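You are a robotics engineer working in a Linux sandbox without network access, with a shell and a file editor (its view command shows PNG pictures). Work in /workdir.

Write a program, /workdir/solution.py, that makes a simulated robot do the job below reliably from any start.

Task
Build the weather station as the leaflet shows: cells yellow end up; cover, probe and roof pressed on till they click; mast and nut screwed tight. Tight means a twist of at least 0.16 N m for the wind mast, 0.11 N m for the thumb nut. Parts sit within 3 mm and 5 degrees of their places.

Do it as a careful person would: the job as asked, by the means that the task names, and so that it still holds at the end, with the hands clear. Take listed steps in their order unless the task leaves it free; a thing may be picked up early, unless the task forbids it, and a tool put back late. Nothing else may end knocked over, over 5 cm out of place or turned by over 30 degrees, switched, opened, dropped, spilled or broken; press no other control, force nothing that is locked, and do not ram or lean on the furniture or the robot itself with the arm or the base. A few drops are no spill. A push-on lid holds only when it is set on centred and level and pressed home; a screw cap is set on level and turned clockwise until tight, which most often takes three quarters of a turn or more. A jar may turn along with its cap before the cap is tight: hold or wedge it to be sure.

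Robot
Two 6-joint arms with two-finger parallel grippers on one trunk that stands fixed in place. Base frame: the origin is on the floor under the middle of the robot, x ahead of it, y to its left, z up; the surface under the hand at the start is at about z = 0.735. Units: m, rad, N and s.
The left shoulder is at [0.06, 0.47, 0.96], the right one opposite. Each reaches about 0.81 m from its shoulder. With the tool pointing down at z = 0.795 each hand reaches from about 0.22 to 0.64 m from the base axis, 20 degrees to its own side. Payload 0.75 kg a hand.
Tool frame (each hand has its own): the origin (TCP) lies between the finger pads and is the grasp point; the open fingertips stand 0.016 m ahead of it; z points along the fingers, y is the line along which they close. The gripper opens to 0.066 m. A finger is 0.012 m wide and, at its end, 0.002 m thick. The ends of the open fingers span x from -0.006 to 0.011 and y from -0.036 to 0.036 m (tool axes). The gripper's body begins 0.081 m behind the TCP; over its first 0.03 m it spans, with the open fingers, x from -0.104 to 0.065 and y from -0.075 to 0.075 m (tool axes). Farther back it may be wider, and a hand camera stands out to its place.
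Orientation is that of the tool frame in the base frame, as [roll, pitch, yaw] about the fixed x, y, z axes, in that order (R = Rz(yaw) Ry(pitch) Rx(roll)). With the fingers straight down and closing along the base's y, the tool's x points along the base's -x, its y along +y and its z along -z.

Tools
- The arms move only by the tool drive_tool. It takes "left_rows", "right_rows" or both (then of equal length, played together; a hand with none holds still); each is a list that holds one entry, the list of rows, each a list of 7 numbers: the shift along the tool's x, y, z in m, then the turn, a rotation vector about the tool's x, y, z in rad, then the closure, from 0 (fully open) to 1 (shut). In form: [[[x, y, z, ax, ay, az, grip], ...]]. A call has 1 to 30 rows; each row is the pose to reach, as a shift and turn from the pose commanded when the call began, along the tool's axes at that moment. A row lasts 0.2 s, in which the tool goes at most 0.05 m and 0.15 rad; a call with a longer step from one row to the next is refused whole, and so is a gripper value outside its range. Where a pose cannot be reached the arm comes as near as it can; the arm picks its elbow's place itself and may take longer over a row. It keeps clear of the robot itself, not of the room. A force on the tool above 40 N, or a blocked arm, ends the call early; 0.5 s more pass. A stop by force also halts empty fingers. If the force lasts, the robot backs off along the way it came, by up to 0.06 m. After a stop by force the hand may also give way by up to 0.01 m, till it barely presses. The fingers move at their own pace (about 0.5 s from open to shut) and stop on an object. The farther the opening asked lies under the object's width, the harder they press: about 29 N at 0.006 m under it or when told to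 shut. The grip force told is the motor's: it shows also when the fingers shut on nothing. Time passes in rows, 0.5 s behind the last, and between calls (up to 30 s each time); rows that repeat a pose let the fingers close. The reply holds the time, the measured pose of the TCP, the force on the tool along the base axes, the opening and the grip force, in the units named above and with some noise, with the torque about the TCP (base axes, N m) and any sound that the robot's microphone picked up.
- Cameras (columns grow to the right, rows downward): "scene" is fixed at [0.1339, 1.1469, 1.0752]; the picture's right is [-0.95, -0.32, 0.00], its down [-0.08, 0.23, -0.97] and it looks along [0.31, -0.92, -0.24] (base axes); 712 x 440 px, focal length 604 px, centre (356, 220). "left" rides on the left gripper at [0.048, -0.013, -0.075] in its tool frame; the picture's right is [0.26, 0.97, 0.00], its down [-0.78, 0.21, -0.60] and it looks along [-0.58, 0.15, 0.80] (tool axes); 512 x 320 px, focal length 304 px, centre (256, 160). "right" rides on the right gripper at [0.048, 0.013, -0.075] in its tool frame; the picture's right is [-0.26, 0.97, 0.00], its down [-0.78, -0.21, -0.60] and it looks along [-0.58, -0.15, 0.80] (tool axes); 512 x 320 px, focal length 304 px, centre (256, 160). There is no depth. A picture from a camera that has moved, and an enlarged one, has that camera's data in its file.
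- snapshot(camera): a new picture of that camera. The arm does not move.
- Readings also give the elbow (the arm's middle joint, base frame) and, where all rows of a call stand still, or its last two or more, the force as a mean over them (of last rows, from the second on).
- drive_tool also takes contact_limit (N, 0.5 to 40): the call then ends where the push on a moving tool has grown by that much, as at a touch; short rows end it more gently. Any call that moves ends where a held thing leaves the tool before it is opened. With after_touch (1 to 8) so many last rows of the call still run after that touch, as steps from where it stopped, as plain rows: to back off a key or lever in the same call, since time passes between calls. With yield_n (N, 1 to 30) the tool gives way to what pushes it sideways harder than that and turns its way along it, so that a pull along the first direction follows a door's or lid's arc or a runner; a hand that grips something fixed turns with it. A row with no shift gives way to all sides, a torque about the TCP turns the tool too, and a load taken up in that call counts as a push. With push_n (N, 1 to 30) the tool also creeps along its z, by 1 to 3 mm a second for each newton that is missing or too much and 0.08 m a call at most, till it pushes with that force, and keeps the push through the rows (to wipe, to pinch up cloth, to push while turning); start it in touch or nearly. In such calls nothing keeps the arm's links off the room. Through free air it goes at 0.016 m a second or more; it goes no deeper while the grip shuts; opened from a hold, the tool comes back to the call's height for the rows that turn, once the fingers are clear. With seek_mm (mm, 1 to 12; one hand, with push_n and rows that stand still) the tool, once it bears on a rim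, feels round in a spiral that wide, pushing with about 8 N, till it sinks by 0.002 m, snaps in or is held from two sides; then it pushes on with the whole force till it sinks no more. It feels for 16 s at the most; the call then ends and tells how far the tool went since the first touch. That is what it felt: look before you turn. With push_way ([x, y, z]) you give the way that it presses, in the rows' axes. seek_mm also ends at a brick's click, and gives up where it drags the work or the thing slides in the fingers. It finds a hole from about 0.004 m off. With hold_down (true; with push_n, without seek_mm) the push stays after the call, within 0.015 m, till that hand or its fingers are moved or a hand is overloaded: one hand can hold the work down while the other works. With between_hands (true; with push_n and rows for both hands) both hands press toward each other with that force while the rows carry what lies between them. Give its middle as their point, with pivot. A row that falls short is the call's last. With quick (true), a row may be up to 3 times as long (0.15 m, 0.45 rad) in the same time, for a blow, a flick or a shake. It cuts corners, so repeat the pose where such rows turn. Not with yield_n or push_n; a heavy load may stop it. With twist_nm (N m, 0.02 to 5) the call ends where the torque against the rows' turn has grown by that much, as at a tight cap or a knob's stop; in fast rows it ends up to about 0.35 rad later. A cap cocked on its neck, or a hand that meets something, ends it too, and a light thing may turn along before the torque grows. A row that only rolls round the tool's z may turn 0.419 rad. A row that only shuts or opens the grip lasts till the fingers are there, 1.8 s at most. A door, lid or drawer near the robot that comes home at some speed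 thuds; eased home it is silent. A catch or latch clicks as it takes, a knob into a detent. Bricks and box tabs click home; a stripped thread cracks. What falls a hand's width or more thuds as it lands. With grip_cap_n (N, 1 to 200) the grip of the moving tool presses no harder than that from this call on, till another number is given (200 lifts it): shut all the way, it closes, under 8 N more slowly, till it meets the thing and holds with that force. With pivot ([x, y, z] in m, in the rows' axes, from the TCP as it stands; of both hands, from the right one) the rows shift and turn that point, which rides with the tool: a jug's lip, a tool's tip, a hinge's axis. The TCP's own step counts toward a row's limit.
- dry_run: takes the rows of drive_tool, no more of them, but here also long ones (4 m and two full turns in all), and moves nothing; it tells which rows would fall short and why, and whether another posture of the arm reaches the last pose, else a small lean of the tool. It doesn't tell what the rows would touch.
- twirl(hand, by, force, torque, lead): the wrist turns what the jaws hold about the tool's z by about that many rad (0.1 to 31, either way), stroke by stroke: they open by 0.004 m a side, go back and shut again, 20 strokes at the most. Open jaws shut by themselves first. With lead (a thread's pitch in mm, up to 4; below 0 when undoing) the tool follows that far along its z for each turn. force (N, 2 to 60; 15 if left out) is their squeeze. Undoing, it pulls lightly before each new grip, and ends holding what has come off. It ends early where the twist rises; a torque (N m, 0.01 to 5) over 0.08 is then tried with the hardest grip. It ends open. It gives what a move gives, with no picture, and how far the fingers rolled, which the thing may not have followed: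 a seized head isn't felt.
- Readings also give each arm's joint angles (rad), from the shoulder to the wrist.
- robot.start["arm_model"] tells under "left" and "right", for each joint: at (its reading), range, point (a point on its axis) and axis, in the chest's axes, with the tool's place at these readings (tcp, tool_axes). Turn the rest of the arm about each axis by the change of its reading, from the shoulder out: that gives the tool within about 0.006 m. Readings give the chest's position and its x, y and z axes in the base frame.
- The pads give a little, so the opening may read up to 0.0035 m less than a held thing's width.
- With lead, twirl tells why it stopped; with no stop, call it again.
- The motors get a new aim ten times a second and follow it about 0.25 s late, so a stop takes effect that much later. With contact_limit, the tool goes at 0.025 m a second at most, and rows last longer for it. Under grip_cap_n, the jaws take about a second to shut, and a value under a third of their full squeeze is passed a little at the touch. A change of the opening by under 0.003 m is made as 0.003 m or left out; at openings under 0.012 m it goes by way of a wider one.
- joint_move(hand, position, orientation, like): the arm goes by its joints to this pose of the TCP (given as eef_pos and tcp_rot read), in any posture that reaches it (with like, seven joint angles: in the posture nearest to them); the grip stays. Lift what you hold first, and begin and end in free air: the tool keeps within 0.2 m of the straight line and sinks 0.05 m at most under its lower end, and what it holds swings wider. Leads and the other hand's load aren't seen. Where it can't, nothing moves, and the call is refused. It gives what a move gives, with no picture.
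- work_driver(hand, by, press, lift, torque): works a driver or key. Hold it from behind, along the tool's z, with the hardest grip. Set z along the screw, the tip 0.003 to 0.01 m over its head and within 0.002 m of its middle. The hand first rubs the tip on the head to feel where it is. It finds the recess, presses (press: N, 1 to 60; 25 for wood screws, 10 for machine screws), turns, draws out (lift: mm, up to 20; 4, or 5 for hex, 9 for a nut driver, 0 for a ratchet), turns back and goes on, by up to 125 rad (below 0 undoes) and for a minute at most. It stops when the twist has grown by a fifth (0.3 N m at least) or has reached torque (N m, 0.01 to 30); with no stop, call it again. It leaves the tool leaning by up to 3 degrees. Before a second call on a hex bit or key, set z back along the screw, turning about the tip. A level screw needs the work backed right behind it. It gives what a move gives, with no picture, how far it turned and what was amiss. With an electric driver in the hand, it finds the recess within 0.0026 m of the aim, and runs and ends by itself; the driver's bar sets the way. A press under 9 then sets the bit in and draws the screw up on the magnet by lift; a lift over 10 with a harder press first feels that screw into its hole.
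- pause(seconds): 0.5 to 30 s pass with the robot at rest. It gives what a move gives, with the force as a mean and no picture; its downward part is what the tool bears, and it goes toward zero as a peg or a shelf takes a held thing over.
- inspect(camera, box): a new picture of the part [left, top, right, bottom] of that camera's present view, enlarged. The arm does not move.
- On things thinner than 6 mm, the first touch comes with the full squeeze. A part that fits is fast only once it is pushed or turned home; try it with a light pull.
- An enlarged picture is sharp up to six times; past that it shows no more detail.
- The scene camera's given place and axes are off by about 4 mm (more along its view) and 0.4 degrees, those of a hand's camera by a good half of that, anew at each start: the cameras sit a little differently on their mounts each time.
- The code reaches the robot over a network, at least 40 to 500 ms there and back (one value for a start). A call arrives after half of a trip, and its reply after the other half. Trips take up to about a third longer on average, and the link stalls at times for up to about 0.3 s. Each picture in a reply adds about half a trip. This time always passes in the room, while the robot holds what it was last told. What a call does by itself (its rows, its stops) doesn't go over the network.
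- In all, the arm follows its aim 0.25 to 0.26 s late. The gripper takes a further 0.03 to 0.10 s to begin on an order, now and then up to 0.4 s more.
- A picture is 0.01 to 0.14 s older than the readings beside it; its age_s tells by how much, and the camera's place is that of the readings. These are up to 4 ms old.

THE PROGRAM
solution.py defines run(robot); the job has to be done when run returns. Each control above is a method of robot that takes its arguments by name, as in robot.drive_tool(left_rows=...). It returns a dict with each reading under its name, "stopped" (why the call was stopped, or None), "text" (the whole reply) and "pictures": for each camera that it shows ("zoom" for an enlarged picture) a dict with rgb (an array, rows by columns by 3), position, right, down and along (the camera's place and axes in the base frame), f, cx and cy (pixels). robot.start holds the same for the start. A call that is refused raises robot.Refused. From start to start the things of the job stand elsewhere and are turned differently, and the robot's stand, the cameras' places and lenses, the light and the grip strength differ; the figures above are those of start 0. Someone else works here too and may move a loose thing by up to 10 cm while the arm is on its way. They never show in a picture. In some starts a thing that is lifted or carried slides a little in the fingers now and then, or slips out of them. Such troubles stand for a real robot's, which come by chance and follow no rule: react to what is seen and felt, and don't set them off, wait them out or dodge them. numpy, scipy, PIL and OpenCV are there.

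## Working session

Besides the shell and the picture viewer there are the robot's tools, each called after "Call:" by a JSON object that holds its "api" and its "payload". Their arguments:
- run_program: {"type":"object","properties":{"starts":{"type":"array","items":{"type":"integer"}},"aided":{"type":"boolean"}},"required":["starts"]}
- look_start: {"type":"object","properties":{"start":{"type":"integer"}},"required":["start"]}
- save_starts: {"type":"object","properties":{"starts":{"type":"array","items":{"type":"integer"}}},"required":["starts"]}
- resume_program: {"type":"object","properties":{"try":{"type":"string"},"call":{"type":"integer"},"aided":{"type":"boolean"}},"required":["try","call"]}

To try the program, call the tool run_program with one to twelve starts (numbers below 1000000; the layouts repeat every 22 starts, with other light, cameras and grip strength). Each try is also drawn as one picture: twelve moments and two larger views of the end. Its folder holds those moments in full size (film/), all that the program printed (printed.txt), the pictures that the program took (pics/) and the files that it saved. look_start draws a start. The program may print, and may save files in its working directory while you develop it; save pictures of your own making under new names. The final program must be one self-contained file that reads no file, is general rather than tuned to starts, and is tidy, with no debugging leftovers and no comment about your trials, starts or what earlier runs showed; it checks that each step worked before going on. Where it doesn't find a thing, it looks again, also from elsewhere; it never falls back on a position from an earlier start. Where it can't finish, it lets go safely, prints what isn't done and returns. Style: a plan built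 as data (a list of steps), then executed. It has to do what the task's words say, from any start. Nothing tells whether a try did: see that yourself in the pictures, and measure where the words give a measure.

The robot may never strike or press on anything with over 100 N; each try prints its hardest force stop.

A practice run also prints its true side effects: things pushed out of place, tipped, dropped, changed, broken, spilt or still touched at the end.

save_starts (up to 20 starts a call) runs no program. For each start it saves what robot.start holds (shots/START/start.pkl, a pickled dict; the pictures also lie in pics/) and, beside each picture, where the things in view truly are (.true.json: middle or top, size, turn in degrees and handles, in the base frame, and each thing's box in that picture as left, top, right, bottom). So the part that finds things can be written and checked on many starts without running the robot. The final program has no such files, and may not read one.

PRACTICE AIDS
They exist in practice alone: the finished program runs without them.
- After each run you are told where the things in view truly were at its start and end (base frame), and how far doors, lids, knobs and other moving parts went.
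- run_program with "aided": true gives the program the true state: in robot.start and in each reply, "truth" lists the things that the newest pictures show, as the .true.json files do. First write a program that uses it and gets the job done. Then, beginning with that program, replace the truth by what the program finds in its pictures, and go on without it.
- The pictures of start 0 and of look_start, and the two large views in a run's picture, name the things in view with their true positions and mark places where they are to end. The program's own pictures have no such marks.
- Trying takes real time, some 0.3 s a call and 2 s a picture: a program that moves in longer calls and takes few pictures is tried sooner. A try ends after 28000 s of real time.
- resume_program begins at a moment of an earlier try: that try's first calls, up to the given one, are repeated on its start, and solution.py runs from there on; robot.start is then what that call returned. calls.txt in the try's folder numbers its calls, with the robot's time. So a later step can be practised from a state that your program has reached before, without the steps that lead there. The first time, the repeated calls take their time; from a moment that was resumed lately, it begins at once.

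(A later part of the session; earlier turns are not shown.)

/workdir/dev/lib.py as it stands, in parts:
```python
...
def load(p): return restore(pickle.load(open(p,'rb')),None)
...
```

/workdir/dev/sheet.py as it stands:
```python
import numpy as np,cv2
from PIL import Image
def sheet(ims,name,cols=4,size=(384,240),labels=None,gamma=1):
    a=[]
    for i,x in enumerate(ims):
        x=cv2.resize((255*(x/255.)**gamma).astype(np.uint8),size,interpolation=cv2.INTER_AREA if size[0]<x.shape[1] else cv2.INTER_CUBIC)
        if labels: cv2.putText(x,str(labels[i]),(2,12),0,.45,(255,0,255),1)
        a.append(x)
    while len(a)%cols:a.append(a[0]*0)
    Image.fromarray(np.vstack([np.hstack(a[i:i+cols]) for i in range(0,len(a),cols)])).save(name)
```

```bash
cd /workdir; grep -vE "swoop|  low|idle" runs/032_start2/log.txt | cut -c1-200 | sed -n 1,70p; ls runs/032_start2 | head -50
```

```text
base [0.44, 0.74]
stock 16 {} [('cell', np.float64(0.33))]
== checkpoint 87 stock real=185 cpu=31 sim=138
#### step mast
examine mast (0.92, 115) 0.70 [0.4 0.8 0. ]mm [ 0.1  0.1 -1.4]deg [ 537.4 -116.8  835.1] 0.28
hold right 48.00 Style(tilt=0.8377580409572782, roll=0, span=18, low=70, azimuth=None, along=None, endwise=False) 0.73 direct
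pre (0.9361702127659575, 44) 0.94 [ 0.1 -0.3  0. ]mm [ 0.   0.1 -0. ]deg
shut 16.50 18 [-1.   0.   0.8]mm [-0.  -0.1 -0.1]deg
  track (0.7698744769874477, 184) base [ 0.1 -0.3 -0.5]mm [-0.  -0.  -0.1]deg host [ 0.1 -0.3 -0.5]mm [-0.  -0.  -0.1]deg
measure (0.9203539823008849, 104) 0.72 (0.7385892116182573, 178) [102, 88.35000000000001, 98.58] in hand [ 0.9 -0.1 -1.8]mm [-0.1  1.1 -0.1]deg open False
aligned True [-0.  -0.3 14.3]
lowered True False [ 0.  -0.1  5.7]
  track (0.7122302158273381, 99) base [ 0.2 -0.3  0. ]mm [-0.  -0.   0.2]deg host [ 0.2 -0.3  0. ]mm [-0.  -0.   0.2]deg
check mast 0.72 [0.72 0.62 0.45] [-0.7  0.2  1.3] 0.08
== checkpoint 127 on mast real=344 cpu=35 sim=276
wind mast left 20.00 63.00 -63.00 0.00
pre (0.8163265306122449, 40) 0.82 [-0.4 -0.2  0. ]mm [ 0.1 -0.  -0. ]deg
  [147] {'twist_nm': 0.06} stopped in row 12 (left hand): the torque grew by the amount asked; the commanded pose is now the measured one stopped in row 12 (left hand): the torque grew by the amount a
  STROKE 0 0.06 STOP a=-4 off [-0.4 -2.2 -0.4] Mz -0.01 F [-4.  0.  1.] w 16.7 | back a=63 off [-0.8  1.7 -0.1] Mz -0.
     rebase hop [ 0.  -0.4  1.7]mm [-0.   0.1  0.1]deg
  STROKE 1 0.06  a=-64 off [ 0.4 -9.7  0.1] Mz 0.17 F [-22.  -3.  -2.] w 16.5 | back a=63 off [ 0.2 -0.6 -0.2] Mz -0.
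  [156] {'twist_nm': 0.06} stopped in row 9 (left hand): the torque grew by the amount asked; the commanded pose is now the measured one stopped in row 9 (left hand): the torque grew by the amount ask
  STROKE 2 0.06 STOP a=15 off [-1.4 -0.9 -1. ] Mz -0.02 F [-17.  -1.  -5.] w 16.7 | back a=63 off [-1.9  0.3 -0.8] Mz -0.
     rebase hop [ 0.3 -0.6  2.1]mm [-0.1  0.   0.1]deg
  STROKE 3 0.09  a=-64 off [ -0.9 -10.3  -0.7] Mz 0.16 F [-24.  -2.  -0.] w 16.5 | back a=63 off [ 2.4 -1.  -0.6] Mz -0.
  STROKE 4 0.09  a=-64 off [-1.5 -8.9  0.5] Mz 0.16 F [-23.  -3.  -0.] w 16.7 | back a=63 off [ 0.  -1.2  0.7] Mz -0.
  track (0.8571428571428571, 120) base [-3.1  1.  -0. ]mm [ 0.  0. -1.]deg host [-3.1  1.  -0. ]mm [ 0.  0. -1.]deg
check mast 0.68 [0.68 0.61 0.39] [ 0.7 -1.1  2.3] 0.31
wind mast collar left 51.00 12.00 -12.00 0.00
pre (0.7346938775510204, 36) 0.65 [-0.1 -0.1  0.1]mm [0. 0. 0.]deg
  STROKE 0 0.12  a=-12 off [ 0.7 -0.3  0.9] Mz 0.21 F [ 19.   1. -12.] w 26.6 | back a=12 off [ 0.3 -0.5 -0.6] Mz -0.
  STROKE 1 0.12  a=-12 off [1.2 0.2 1.9] Mz 0.28 F [12.  1. -8.] w 26.8 | back a=12 off [-0.6  0.5  0.9] Mz -0.
  STROKE 2 0.12  a=-12 off [ 1.  -0.1  0.4] Mz 0.25 F [ 18.   1. -12.] w 26.6 | back a=12 off [ 0.9 -1.4 -0.9] Mz -0.
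  STROKE 3 0.12  a=-12 off [1.6 0.4 1.5] Mz 0.25 F [10. -1. -8.] w 26.8 | back a=12 off [-0.5  1.3  0.2] Mz -0.
  STROKE 4 0.12  a=-12 off [1.7 0.4 1.9] Mz 0.25 F [ 16.   0. -10.] w 26.8 | back a=12 off [0.3 0.2 0.8] Mz -0.24 
  STROKE 5 0.12  a=-12 off [ 0.6 -0.2  0.8] Mz 0.32 F [12. -0. -9.] w 26.6 | back a=12 off [ 0.2 -1.4 -0.5] Mz -0.
  STROKE 6 0.12  a=-12 off [ 0.5 -0.2  0.9] Mz 0.27 F [ 14.  -0. -10.] w 26.6 | back a=12 off [-0.6 -0.2 -0.6] Mz -0.
  STROKE 7 0.12  a=-12 off [0.5 0.1 2.3] Mz 0.30 F [ 8. -1. -5.] w 26.6 | back a=12 off [-0.7  0.2  1.4] Mz -0.
  track (0.7575757575757576, 100) base [-0.6  0.1 -0.1]mm [-0.  -0.  -0.1]deg host [-0.6  0.1 -0.1]mm [-0.  -0.  -0.1]deg
check mast 0.75 [0.75 0.69 0.34] [ 0.2 -0.1  2.3] 0.26
#### step nut
examine nut (0.92, 161) 0.83 [ 1.2  0.5 -0.6]mm [ 1.3 -0.2 -0.3]deg [ 509.4 -282.6  752.5] 0.01
hold right 54.00 Style(tilt=0.9424777960769379, roll=0, span=26, low=2.5, azimuth=None, along=None, endwise=False) 0.89 direct
pre (0.9529411764705882, 81) 0.86 [0.4 0.1 0. ]mm [-0.1  0.  -0. ]deg
shut 25.10 26 [-0.5  0.7 -0.4]mm [-0.  -0.2  0. ]deg
  track (0.8536585365853658, 35) base [-1.5  0.1  0.6]mm [-0. -0. -0.]deg host [-1.7  0.3  1. ]mm [-0.  -0.1 -0. ]deg
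measure (0.8820224719101124, 157) 0.77 (0.8666666666666667, 39) [133, 112.53, 116.25] in hand [-0.   0.4 -0.8]mm [-0.6 -1.1  1.2]deg open False
aligned True [-0.1 -0.  17. ]
lowered False False [ 0.2 -0.2 10. ]
  track (0.9259259259259259, 50) base [-0.2 -0.5  0.6]mm [-0. -0. -0.]deg host [-0.1 -0.5  0.8]mm [-0.  -0.1 -0. ]deg
measure (0.8920454545454546, 157) 0.78 (0.9454545454545454, 52) [134, 107.88000000000001, 103.23] in hand [-0.1 -0.3  0.2]mm [ 0.4 -1.1  0.6]deg open False
aligned True [ 0.2 -0.5 13.9]
lowered True False [-0.1 -0.5  9.3]
  track (1.0, 25) base [-0.5  1.5 -0. ]mm [-0. -0. -0.]deg host [-0.5  1.6  0. ]mm [-0.1 -0.  -0. ]deg
check nut 0.64 [0.22 0.63 0.64] [0.3 1.  9.5] 3.14
== checkpoint 293 on nut real=1066 cpu=45 sim=698
wind nut left 28.00 60.00 -60.00 9.50
pre (0.7666666666666667, 69) 0.69 [-0.3 -1.7  0.5]mm [-0.  0.  0.]deg
  [309] {'twist_nm': 0.06} stopped in row 8 (left hand): the torque grew by the amount asked; the commanded pose is now the measured one stopped in row 8 (left hand): the torque grew by the amount ask
  STROKE 0 0.06 STOP a=15 off [-1. -3.  0.] Mz -0.05 F [-12.   0.  -0.] w 24.5 | back a=60 off [-0.2  1.1 -0.4] Mz -0.
     rebase hop [-0.6  0.9  0.3]mm [0.1 0.1 0. ]deg
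  [314] {'twist_nm': 0.06} stopped in row 3 (left hand): the torque grew by the amount asked; the commanded pose is now the measured one stopped in row 3 (left hand): the torque grew by the amount ask
  STROKE 1 0.06 STOP a=58 off [ 0.9 -3.2 -0.2] Mz -0.12 F [-21.   1.  -8.] w 24.9 | back a=60 off [ 0.1 -1.4 -0.3] Mz -0.
     rebase hop [-0.4  0.2  1.4]mm [-0.   0.   0.1]deg
  [319] {'twist_nm': 0.09} stopped in row 6 (left hand): the torque grew by the amount asked; the commanded pose is now the measured one stopped in row 6 (left hand): the torque grew by the amount ask
  STROKE 2 0.09 STOP a=33 off [-1.1 -4.3  2.8] Mz -0.11 F [-17.  -0.  -5.] w 23.9 | back a=60 off [0.1 2.3 2.1] Mz 0.03 F
     rebase hop [-0.2  0.4  1.1]mm [0.1 0.1 0.1]deg
  STROKE 3 0.12  a=-61 off [-1.5 -9.4  0.1] Mz 0.15 F [-17.  -2.  -3.] w 25.1 | back a=60 off [-0.6 -1.  -0. ] Mz -0.
  STROKE 4 0.12  a=-61 off [ -0.4 -11.3  -0. ] Mz 0.17 F [-20.  -2.  -5.] w 24.3 | back a=60 off [-0.4 -1.5 -0.4] Mz -0.
  track (0.9259259259259259, 25) base [ 1.  -0.8  0. ]mm [0. 0. 0.]deg host [ 1.5 -1.2  0. ]mm [-0.1 -0.1  0.1]deg
calls.txt
ck127.pkl
ck293.pkl
ck87.pkl
film
film.png
log.txt
motion.pkl
o0092_look_mast.jpg
o0092_look_mast.pkl
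o0096_pre_mast.jpg
o0096_pre_mast.pkl
o0108_hover_mast.jpg
o0108_hover_mast.pkl
o0127_done_mast.jpg
o0127_done_mast.pkl
o0133_pre_mast.jpg
o0133_pre_mast.pkl
o0176_done_mast.jpg
o0176_done_mast.pkl
o0180_pre_mast.jpg
o0180_pre_mast.pkl
o0234_done_mast.jpg
o0234_done_mast.pkl
o0242_look_nut.jpg
o0242_look_nut.pkl
o0246_pre_nut.jpg
o0246_pre_nut.pkl
o0258_hover_nut.jpg
o0258_hover_nut.pkl
o0269_blocked_nut.jpg
o0269_blocked_nut.pkl
o0276_hover_nut.jpg
o0276_hover_nut.pkl
o0293_done_nut.jpg
o0293_done_nut.pkl
o0297_pre_nut.jpg
o0297_pre_nut.pkl
o0340_done_nut.jpg
o0340_done_nut.pkl
pics
printed.txt
solution.py
```

```bash
cd /workdir; for s in 7 16; do echo == $s; grep -vE "swoop|  low" runs/029_start$s/log.txt | grep -E "wind|idle|stroke|track|check|TROUBLE|step" | cut -c1-150 | tail -62; done
```

```text
== 7
  track (0.7597765363128491, 136) base [-1.5 -0.1 -0.1]mm [ 0.1 -0.1 -0.5]deg host [-1.6  0.3 -0.1]mm [ 0.2 -0.2 -0.6]deg
  track (0.7571428571428571, 159) base [-0.5  0.  -0. ]mm [-0.1  0.1 -0.1]deg host [-1.3 -0.4 -0. ]mm [-0.1  0.4 -0.1]deg
TROUBLE nut the nut does not go in
== checkpoint 1016 stock real=3690 cpu=133 sim=2100
  track (0.6022727272727273, 106) base [ 0.1  1.6 -0.1]mm [ 0.2  0.  -0.6]deg host [-1.8  1.1 -0.2]mm [-0.   0.1 -0.3]deg
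  track (0.6395348837209303, 110) base [ 1.6 -0.3 -0.5]mm [ 0.1 -0.1 -0.4]deg host [ 1.5  0.5 -0.6]mm [ 0.4 -0.2 -0.4]deg
  track (0.6171875, 158) base [ 0.1 -0.3  0.2]mm [ 0.1 -0.1 -0.1]deg host [ 1.2  0.2 -0.1]mm [-0.1 -0.4 -0.1]deg
  track (0.6589861751152074, 143) base [ 0.7 -0.8 -0.3]mm [-0.1 -0.   0. ]deg host [ 0.6 -1.2 -0.3]mm [-0.1 -0.  -0. ]deg
TROUBLE nut the nut does not go in
== checkpoint 1204 stock real=4337 cpu=158 sim=2468
  track (0.45226130653266333, 90) base [-2.6 -0.   0.3]mm [-0.1 -0.1 -0.4]deg host [-4.3 -2.6  0.8]mm [-1.   0.2 -0.5]deg
  track (0.6524064171122995, 122) base [-1.7 -0.7  0.2]mm [-0.  -0.1 -0.6]deg host [-1.4  0.3  0.2]mm [ 0.5 -0.2 -1. ]deg
  track (0.7305699481865285, 141) base [-2.2  1.  -0.4]mm [-0. -0. -1.]deg host [-3.6  2.3 -0.7]mm [ 0.7  0.4 -1.4]deg
  track (0.6978723404255319, 164) base [ 1.5  0.8 -0.3]mm [ 0.2 -0.3 -0.1]deg host [ 2.3  2.  -0.6]mm [ 0.5 -0.6 -0.2]deg
TROUBLE nut the nut does not go in
== checkpoint 1406 stock real=5178 cpu=182 sim=2890
  track (0.7610619469026548, 172) base [-1.9 -0.7  0.8]mm [-0.3  0.1 -0.1]deg host [-3.6 -1.1  1.4]mm [-0.5  0.4  0.3]deg
  track (0.7727272727272727, 153) base [-3.8 -0.7 -0.1]mm [ 0.  -0.1 -0.2]deg host [-3.3 -1.  -0.2]mm [-0.  -0.4 -0.2]deg
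  track (0.8308457711442786, 167) base [-0.3  0.3  0.1]mm [ 0.1 -0.1  0.1]deg host [ 0.2 -0.4  0. ]mm [-0.2 -0.3 -0.1]deg
  track (0.8109452736318408, 163) base [-1.1 -1.1  0.3]mm [-0.  -0.2 -0.8]deg host [-1.3 -0.8  0.5]mm [-0.1 -0.4 -0.6]deg
TROUBLE nut the nut does not go in
== checkpoint 1600 stock real=5897 cpu=207 sim=3296
  track (0.8115942028985508, 168) base [ 0.8  0.1 -0.5]mm [-0.  -0.  -0.4]deg host [-0.1  0.  -0.5]mm [-0.1  0.2 -0.2]deg
  track (0.7892156862745098, 161) base [-3.4  0.4  0.4]mm [ 0.1 -0.1 -0.8]deg host [-4.1  1.1  0.5]mm [ 0.3 -0.1 -0.8]deg
  track (0.7320574162679426, 153) base [-1.   0.4 -0.1]mm [ 0.   0.1 -0.4]deg host [-1.5  0.2 -0.1]mm [-0.   0.1 -0.5]deg
  track (0.6927374301675978, 124) base [-1.1  1.6  0. ]mm [-0.   0.1  0. ]deg host [-2.1  1.6 -0.2]mm [ 0.1  0.5 -0.2]deg
TROUBLE nut the nut does not go in
== checkpoint 1805 stock real=6780 cpu=232 sim=3733
  track (0.7355769230769231, 153) base [-0.5  0.2  0.2]mm [ 0.1 -0.  -0.8]deg host [-1.5  0.7  0.2]mm [ 0.2  0.2 -1. ]deg
  track (0.6896551724137931, 120) base [-1.6  0.1 -0.1]mm [ 0. -0.  0.]deg host [-1.4  0.1 -0.1]mm [-0.  -0.3  0.2]deg
  track (0.6777777777777778, 122) base [-0.9  0.2 -0.1]mm [0.  0.  0.4]deg host [-1.8 -0.1  0.2]mm [0.1 0.3 0.4]deg
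  track (0.7613636363636364, 134) base [ 1.4 -0.6 -0.3]mm [ 0.1 -0.  -0.5]deg host [ 1.5 -0.2 -0.6]mm [ 0.3 -0.1 -0.5]deg
check nut 0.56 [0.28 0.56 0.56] [ 0.4 -0.7 11.1] 0.42
wind nut left 40.00 60.00 -60.00
  idle [0.21 0.11 0.21]
  stroke 0.07 [ 4.6  3.6 -1.2] [-0.03 -0.34  0.25] [-19.78  -0.4   -0.6 ] 24.90
  stroke 0.03 [ 3.4  3.3 -2.5] [-0.29 -0.25  0.21] [-15.56  -0.27  -0.3 ] 24.50
  stroke 0.07 [ 3.8  3.8 -3.2] [-0.09 -0.48  0.25] [-22.36  -0.7   -0.2 ] 24.90
  stroke 0.09 [ 3.7  3.  -3.1] [-0.22 -0.37  0.27] [-21.19  -0.31  -0.4 ] 24.90
  stroke -0.11 [ 3.8  3.3 -4.8] [ 0.01 -0.11  0.07] [ 0.72 -0.36  2.1 ] 24.50
  stroke 0.06 [ 2.9  3.6 -4.9] [ 0.05 -0.41  0.24] [-21.22  -0.07  -0.4 ] 24.90
  stroke 0.09 [ 3.   3.  -5.5] [-0.1  -0.44  0.27] [-22.77   0.07   0.  ] 25.10
  stroke 0.04 [ 3.   3.3 -4.8] [-0.22 -0.23  0.22] [-22.13   0.39   0.  ] 24.50
  stroke 0.04 [ 2.8  2.8 -4.8] [-0.02 -0.39  0.22] [-21.72  -0.08   0.6 ] 24.70
  stroke 0.06 [ 2.9  3.  -6. ] [-0.12 -0.39  0.24] [-14.45  -0.16  -0.5 ] 25.10
  stroke 0.04 [ 3.3  2.6 -5. ] [-0.26 -0.3   0.22] [-21.88  -0.17  -0.1 ] 24.70
  stroke 0.08 [ 2.4  2.7 -7.1] [-0.14 -0.43  0.26] [-21.72  -0.11  -0.5 ] 24.70
  stroke 0.08 [ 4.3  3.3 -6.7] [-0.32 -0.35  0.26] [-22.1    1.26   0.5 ] 24.90
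  stroke 0.10 [ 2.7  2.8 -7.1] [-0.1  -0.41  0.28] [-21.24  -0.97  -0.8 ] 24.70
  stroke 0.07 [ 2.8  2.7 -7.8] [-0.31 -0.36  0.25] [-21.63  -0.01   0.5 ] 24.70
  stroke 0.04 [ 2.2  2.4 -8.3] [-0.08 -0.21  0.22] [-22.99   0.37  -0.6 ] 24.90
  stroke 0.04 [ 2.8  2.5 -7.5] [-0.11 -0.37  0.22] [-20.47  -0.33   0.3 ] 24.90
  stroke 0.25 [ 2.7  1.6 -8.8] [-0.23 -0.26  0.43] [-21.36   0.63  -0.3 ] 24.90
  stroke 0.14 [ 1.4  1.3 -8.4] [-0.19 -0.13  0.32] [-15.95  -0.11  -0.3 ] 24.90
  track (0.7602339181286549, 130) base [ 0.2 -0.4 -0.1]mm [-0.   0.  -0.5]deg host [-1.5 -1.3 -0.3]mm [-0.5  0.6 -1. ]deg
check nut 0.58 [0.58 0.54 0.53] [0.4 0.3 3.6] 1.25
wind nut left 40.00 60.00 -60.00
  idle [0.19 0.17 0.13]
  stroke 0.17 [ 0.7  1.3 -1.6] [-0.12 -0.31  0.33] [-18.99  -0.65  -0.1 ] 24.90
  stroke 0.21 [ 0.9  1.3 -2. ] [-0.08 -0.38  0.37] [-19.93  -1.39   0.2 ] 24.90
  stroke 0.12 [ 1.3  1.4 -2.7] [-0.13 -0.22  0.28] [-14.97  -0.69   0.  ] 24.90
  stroke 0.28 [-14.  -12.5  -3.1] [-0.08 -0.22  0.44] [-19.77  -5.23   0.3 ] 21.30
== 16
  stroke -0.01 [-1.9 -1.7  0.8] [ 0.02 -0.18  0.28] [-19.38  -0.22   5.1 ] 26.80
TROUBLE mast the mast does not come tight
  track (0.8760330578512396, 106) base [ 1.5 -1.  -0.1]mm [0. 0. 0.]deg host [ 1.5 -1.  -0.1]mm [0. 0. 0.]deg
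check mast 0.78 [0.78 0.73 0.31] [ 0.6 -0.6  0.6] 0.05
wind mast right 44.00 42.00 -42.00
  idle [0.2  0.14 0.15]
  stroke 0.07 [-2.1 -0.7 -3.4] [ 0.15 -0.09  0.23] [-20.63  -1.14   1.9 ] 16.40
  stroke 0.05 [-2.  -0.2 -2.9] [0.38 0.17 0.21] [-21.38  -0.74   2.5 ] 16.60
  stroke 0.02 [-1.  -0.7 -1.1] [-0.02 -0.14  0.18] [-21.08  -1.57   1.9 ] 16.40
  stroke 0.08 [-1.4 -0.5 -1.8] [ 0.16 -0.11  0.24] [-20.76  -1.01   0.7 ] 16.40
  stroke 0.09 [-1.8 -0.4 -1.7] [ 0.11 -0.08  0.25] [-20.51  -1.43   2.3 ] 16.40
wind mast collar right 57.00 15.00 -15.00
TROUBLE mast the fingers cannot get at the mast
  track (0.8813559322033898, 104) base [ 0.6 -0.1 -0. ]mm [0. 0. 0.]deg host [ 0.6 -0.1 -0. ]mm [0. 0. 0.]deg
check mast 0.75 [0.75 0.4  0.25] [ 0.2 -0.5 -0. ] 0.07
wind mast right 44.00 42.00 -42.00
  idle [0.17 0.17 0.19]
  stroke 0.16 [-1.  -0.6 -2.7] [ 0.28 -0.1   0.34] [-19.82  -1.78   1.5 ] 16.40
  stroke 0.08 [-0.  -0.4 -2.2] [ 0.2  -0.11  0.26] [-18.96  -1.55   1.7 ] 16.40
  stroke 0.16 [-0.8 -0.6 -2.2] [ 0.26 -0.16  0.34] [-21.3  -1.6   1.5] 16.40
wind mast collar right 54.00 12.00 -15.00
  idle [0.29 0.25 0.29]
  stroke 0.43 [ 0.2 -0.9 -0.8] [ 0.22 -0.04  0.71] [-15.59  -3.23   5.2 ] 26.60
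  stroke 0.44 [ 1.4 -0.8 -0.7] [ 0.19 -0.02  0.72] [-13.59  -3.16   5.3 ] 26.40
  stroke 0.48 [ 0.8 -0.9 -1.2] [0.25 0.02 0.76] [-13.39  -3.24   4.5 ] 26.60
  track (0.8666666666666667, 104) base [-0.6 -0.9  0. ]mm [ 0.   0.  -0.1]deg host [-0.6 -0.9  0. ]mm [ 0.   0.  -0.1]deg
check mast 0.78 [0.78 0.7  0.38] [ 0.4 -0.8  0.4] 0.06
== checkpoint 430 done mast real=1690 cpu=46 sim=1009
#### step 12 rotor
== checkpoint 515 stock real=1838 cpu=64 sim=1161
  track (0.94, 47) base [-0.1 -0.9 -0.1]mm [ 0. -0. -0.]deg host [-0.1 -1.1 -0.3]mm [ 0.1 -0.1 -0. ]deg
  track (0.9777777777777777, 44) base [-0.  -0.3 -0.2]mm [-0.  0. -0.]deg host [-0.  -0.6 -0.3]mm [-0.1  0.  -0. ]deg
  track (0.9772727272727273, 43) base [-0.2 -0.2  0. ]mm [ 0. -0. -0.]deg host [-0.2 -0.2  0. ]mm [ 0.1 -0.  -0. ]deg
  track (0.9074074074074074, 49) base [-0.2  0.4 -0. ]mm [0. 0. 0.]deg host [-0.2  0.5 -0. ]mm [ 0. -0.  0.]deg
TROUBLE rotor the rotor does not go in
== checkpoint 687 stock real=2546 cpu=88 sim=1621
  track (0.958904109589041, 70) base [-0.1 -0.9  0.4]mm [ 0.  -0.1  0.4]deg host [ 0.5 -0.6  0.6]mm [ 0.2 -0.1  0.4]deg
  track (0.8275862068965517, 120) base [-0.5  1.4 -0. ]mm [-0.  -0.  -0.4]deg host [-1.2  1.3  0. ]mm [ 0.1  0.  -0.4]deg
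check rotor 0.55 [0.55 0.5  0.05 0.02 0.01 0.   0.01 0.01] [0.2 0.6 0.3] 0.44
== checkpoint 742 done rotor real=2805 cpu=94 sim=1787
#### step 13 ring
  track (0.881578947368421, 67) base [ 0.5 -0.7 -0.2]mm [-0.  -0.   0.2]deg host [ 1.  -1.3 -0.3]mm [-0.2 -0.1  0.2]deg
  track (0.8666666666666667, 91) base [-0.3 -0.3  0.1]mm [-0.   0.   0.4]deg host [-0.3 -0.5  0.2]mm [-0.1  0.2  0.7]deg
  track (0.8737864077669902, 90) base [-0.5 -0.1 -0.1]mm [-0.  -0.   0.3]deg host [-0.3 -0.3 -0.1]mm [-0.1  0.1  0.4]deg
  track (0.7956989247311828, 74) base [-0.1 -0.2 -0.4]mm [-0.   0.  -0.4]deg host [-0.  -0.5 -0.4]mm [-0.1  0.  -0.5]deg
TROUBLE ring the ring does not go in
== checkpoint 925 stock real=3586 cpu=121 sim=2284
TROUBLE ring the ring is not where it was
== checkpoint 1018 stock real=3767 cpu=140 sim=2482
TROUBLE ring the ring is not where it was
== checkpoint 1111 stock real=3943 cpu=157 sim=2672
TROUBLE ring the ring is not where it was
== checkpoint 1204 stock real=4125 cpu=177 sim=2865
TROUBLE ring the ring is not where it was
== checkpoint 1297 stock real=4300 cpu=194 sim=3054
TROUBLE ring the ring is not where it was
== checkpoint 1390 stock real=4473 cpu=213 sim=3248
TROUBLE ring the ring is not where it was
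== checkpoint 1483 stock real=4654 cpu=230 sim=3443
TROUBLE ring the ring is not where it was
== checkpoint 1576 stock real=4835 cpu=247 sim=3631
TROUBLE ring the ring is not where it was
```

```bash
cd /workdir; cat src/d_calib.py; cat dev/lib.py; export OMP_NUM_THREADS=1 OPENBLAS_NUM_THREADS=1; python3 - <<'E'
import pickle,glob,numpy as np
np.set_printoptions(suppress=True,precision=1,linewidth=200)
for f in sorted(glob.glob('runs/03[12]_start*/ck87.pkl')):
    s=pickle.load(open(f,'rb'))
    for a in s['arms']:
        print(f[5:17],a['name'][0],a['errors']*1e3, (a['mount'][:3,3]-a['given_mount'][:3,3])*1e3)
E
```

```text
# --------------------------------------------------------------- calibration

def find_tracks(views):
    """Features that several views share, as lists of (view index, ray)."""
    sift, found = cv2.SIFT_create(nfeatures=700, contrastThreshold=0.025), []
    for view in views:
        grey = cv2.cvtColor(view.rgb, cv2.COLOR_RGB2GRAY)
        grey = cv2.resize(grey, None, fx=2, fy=2, interpolation=cv2.INTER_CUBIC)
        free = cv2.resize(view.free.astype(np.uint8), grey.shape[::-1])
        keys, traits = sift.detectAndCompute(grey, cv2.erode(free, np.ones((13, 13))))
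        pixels = (np.array([k.pt for k in keys]).reshape(-1, 2) + 0.25) / 2
        found.append(((pixels - view.centre) / view.f, traits))
    parent, matcher = {}, cv2.BFMatcher()

    def root(node):
        while parent.setdefault(node, node) != node:
            parent[node] = node = parent[parent[node]]
        return node

    for i, j in itertools.combinations(range(len(views)), 2):
        (rays_i, traits_i), (rays_j, traits_j) = found[i], found[j]
        if min(len(rays_i), len(rays_j)) < 15 or views[i].T[:3, 2] @ views[j].T[:3, 2] < 0.7:
            continue
        pairs = np.array([(a.queryIdx, a.trainIdx) for a, b in matcher.knnMatch(traits_i, traits_j, k=2)
                          if a.distance < 0.65 * b.distance])
        if len(pairs) < 12:
            continue
        _, good = cv2.findEssentialMat(rays_i[pairs[:, 0]], rays_j[pairs[:, 1]], np.eye(3),
                                       cv2.RANSAC, 0.995, 0.7 / views[i].f)
        if good is not None and good.sum() >= 10:
            for a, b in pairs[good.ravel() > 0]:
                parent[root((i, a))] = root((j, b))
    groups = {}
    for node in list(parent):
        groups.setdefault(root(node), []).append(node)
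    return [[(i, found[i][0][k]) for i, k in group] for group in groups.values()
            if 3 <= len(group) == len({i for i, _ in group})]


def triangulate(rays):
    """The point nearest to (origin, direction) rays."""
    A, b = np.eye(3) * 1e-9, np.zeros(3)
    for origin, direction in rays:
        M = np.eye(3) - np.outer(unit(direction), unit(direction))
        A, b = A + M, b + M @ origin
    return np.linalg.solve(A, b)


def seat_camera(arm, views):
    """Finds where the camera sits on its hand from the fingertips that all views show."""
    mean = View(np.mean([v.rgb for v in views], 0, np.float32), views[0].f, views[0].centre, arm.mount)
    ends = [p.points[p.points[:, 2] > 0] for p in fingers("shade", arm.width / MM, FINGER_TIP)]
    mean.free = mean.cover(ends, grow=60)
    tips = Thing("fingers", np.eye(4), Shape(*fingers("shade", arm.width / MM, FINGER_TIP)))
    support, _ = fit({tips: belief(tips, 4 * MM, 0.003)}, [mean], (), (7, 5, 3, 2, 1, 0.6), 1e-6)[tips]
    if support < 0.6:
        raise Trouble(f"the {arm.name} camera does not show its fingertips")
    arm.mount = inv(tips.T) @ arm.mount


def calibrate(arms, views, tracks, levelling=None):
    """Bundle adjustment: finds each arm's errors, and moves the views to their true places.

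    `levelling` is a motion of the whole scene after which the features' heights are right.
    """
    points = np.array([triangulate([(views[i].T[:3, 3], views[i].T[:3, :3] @ np.r_[ray, 1]) for i, ray in t])
                       for t in tracks]).reshape(-1, 3)
    keep = (points[:, 2] > 0.6) & (points[:, 2] < 1.1) & (np.abs(points[:, :2]).max(1) < 1.2)
    tracks, points = [t for t, k in zip(tracks, keep) if k], points[keep]
    if len(tracks) < 100:
        raise Trouble("the survey pictures share too few features to calibrate the arms")
    of_view = np.array([i for t in tracks for i, _ in t])
    of_point = np.array([j for j, t in enumerate(tracks) for _ in t])
    seen = np.array([ray for t in tracks for _, ray in t])
    n, m, f = len(views), len(tracks), views[0].f
    cameras = np.array([view.T for view in views])
    heights = None if levelling is None else apply(levelling, points)[:, 2]
    spread = np.r_[0.02, 0.02, 0.02, 0.06, 0.06, 0.1, [0.3 * MM] * 3, [0.005] * 3, [1.5 * MM] * 3, 0.012, 0.012]
    errors = np.array([arm.errors for arm in arms])
    stiffness = np.r_[[0.3 * MM] * 3, [0.05 * DEG] * 3] ** -2.0
    size = 6 * n + errors.size

    for turn in range(0 if heights is None else 14, 24):
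        R, offset = cameras[of_view, :3, :3], points[of_point] - cameras[of_view, :3, 3]
        local = np.einsum("nji,nj->ni", R, offset)
        miss = (local[:, :2] / local[:, 2:] - seen) * f
        weight = 1 / (1 + (miss ** 2).sum(1) / max(0.4, 12 * 0.78 ** turn) ** 2) / 0.5 ** 2
        lens = np.zeros((len(seen), 2, 3))
        lens[:, 0, 0] = lens[:, 1, 1] = f / local[:, 2]
        lens[:, :, 2] = -f * local[:, :2] / local[:, 2:] ** 2
        by_point = lens @ R.transpose(0, 2, 1)
        by_camera = np.concatenate([-by_point, by_point @ skew(offset)], 2)
        wp = by_point.transpose(0, 2, 1) * weight[:, None, None]
        wc = by_camera.transpose(0, 2, 1) * weight[:, None, None]
        Hp, gp, mixed = np.tile(100 * np.eye(3), (m, 1, 1)), np.zeros((m, 3)), np.zeros((n, m, 6, 3))
        np.add.at(Hp, of_point, wp @ by_point)
        np.add.at(gp, of_point, (wp @ miss[..., None])[..., 0])
        if heights is not None:
            firmness = 1 / ((2 * MM) ** 2 + (points[:, 2] - heights) ** 2)
            Hp[:, 2, 2] += firmness
            gp[:, 2] += firmness * (points[:, 2] - heights)
        mixed[of_view, of_point] = wc @ by_point
        Hp = np.linalg.inv(Hp)
        reduced = (mixed @ Hp).transpose(0, 2, 1, 3).reshape(6 * n, -1)
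        mixed = mixed.transpose(0, 2, 1, 3).reshape(6 * n, -1)
        H, g = np.zeros((size, size)), np.zeros(size)
        H[:6 * n, :6 * n], g[:6 * n] = -reduced @ mixed.T, -reduced @ gp.ravel()
        H[6 * n:, 6 * n:] = np.diag(np.tile(spread ** -2.0, len(arms)))
        g[6 * n:] = (errors / spread ** 2).ravel()
        for i, view in enumerate(views):
            own, mine, a = np.arange(6 * i, 6 * i + 6), of_view == i, arms.index(view.arm)
            H[np.ix_(own, own)] += (wc[mine] @ by_camera[mine]).sum(0)
            g[own] += (wc[mine] @ miss[mine][..., None]).sum(0).ravel()
            model = view.arm.camera_at(view.q, errors[a])
            slopes = [difference(model, view.arm.camera_at(view.q, errors[a] + d)) / 1e-4
                      for d in 1e-4 * np.eye(len(spread))]
            J = np.c_[np.eye(6), -np.array(slopes).T]
            both = np.r_[own, 6 * n + a * len(spread) + np.arange(len(spread))]
            H[np.ix_(both, both)] += J.T * stiffness @ J
            g[both] += J.T * stiffness @ difference(model, cameras[i])
        step = -np.linalg.solve(H, g)
        points -= (Hp @ (gp + (mixed.T @ step[:6 * n]).reshape(m, 3))[..., None])[..., 0]
        errors += step[6 * n:].reshape(errors.shape)
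        for T, d in zip(cameras, step[:6 * n].reshape(n, 6)):
            T[:] = pose(T[:3, 3] + d[:3], rot(d[3:]) @ T[:3, :3])
    if np.median(np.linalg.norm(miss, axis=1)) > 0.8:
        raise Trouble("the arms' calibration did not settle")
    for arm, error in zip(arms, errors):
        arm.adopt(error)
    for view, T in zip(views, cameras):
        view.T = T
import sys,glob,pickle,time;sys.path.insert(0,'dev')
from PIL import ImageDraw
from sheet import *
for f in sorted(glob.glob('src/*.py')):exec(compile(open(f).read(),f,'exec'))
exec(compile(open('dev/harness.py').read(),'harness','exec'))
def draw(v,ths,scene=None,g=.6): return overlay(v,ths,scene or ths,g)
def kind_of(t): return t['name'].split()[-1]
def load(p): return restore(pickle.load(open(p,'rb')),None)
def layout(st):
    b=load('runs/013_start1/ck83.pkl')
    if st in(1,3): return load(f'runs/013_start{st}/ck83.pkl')
    V,m,bs,tr=pickle.load(open(f'dev/v{st}.pkl','rb'));b.mat.T=m;b.base.T=bs
    for f in b.fixtures:f.T=m
    b.loose=[Thing(k,T) for k,T in pickle.load(open(f'dev/f{st}.pkl','rb'))];return b
def kept(p):
    vs,ts,n=pickle.load(open(p,'rb'));V=[]
    for png,f,c,T,free,g in vs:
        v=View(cv2.imdecode(png,1),f,c,T);v.free=np.unpackbits(free)[:v.free.size].reshape(v.free.shape)>0;v.gain=g;V.append(v)
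    S=[Thing(k,T,hand_shape(abs(w)) if k=='hand' else LIMB if k=='limb' else None) for k,T,w in ts];return V,S[:n],S
class A:pass
def stream(p):
    with open(p,'rb') as f:
        while f.peek(1):yield pickle.load(f)
032_start16/ l [ 19.3  -3.8  -1.5 -38.6  36.8  10.1   0.    0.    0.    2.5  -1.2   0.    0.1   2.1  -0.7  -2.4   2.5] [ 1.9 -2.9 -1.9]
032_start16/ r [ -9.4   7.8   1.   54.9 -17.   71.8  -0.   -0.1  -0.    2.3  -0.4   0.2  -0.1  -2.1   0.3   3.6 -10.6] [-1.5  0.3  2.2]
032_start2/c l [-3.5  6.7 -4.  44.9 42.3 -5.6  0.   0.1 -0.1  4.4  2.5 -0.  -0.1  1.3 -0.3  4.3 -7.1] [-1.8  0.7  5.9]
032_start2/c r [-19.3  10.8   5.1  92.5 -15.1  17.6   0.2  -0.1  -0.    5.5  -1.1   0.    0.1  -1.3   0.1   7.  -15.8] [-1.2  1.8 -2.1]
032_start5/c l [  6.3   2.5  -0.9 -24.5 -15.6  65.8  -0.1   0.1  -0.    0.3   1.6   0.2   0.1   0.3   0.3  -1.9  -3.3] [ 0.1 -3.1 -1.7]
032_start5/c r [ 16.6  -2.   -8.4 -51.1   2.5 -74.1  -0.1   0.    0.1   1.   -3.5  -0.2  -0.1  -0.3  -0.8  -3.7   3.5] [-1.6  2.9 -2.5]
032_start7/c l [ 15.2   2.4   6.6  -3.2  55.6 -18.2  -0.1   0.1  -0.1   2.6  -6.6  -0.    0.2   0.4   0.7   2.   -6.7] [-1.8 -1.6  2.7]
032_start7/c r [ 20.6 -10.8   4.3 -16.2  -6.9  30.3  -0.   -0.    0.1  -1.4   0.6   0.1  -0.2  -0.4  -0.7  -0.2   6.7] [-1.9  2.5 -0.8]
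```

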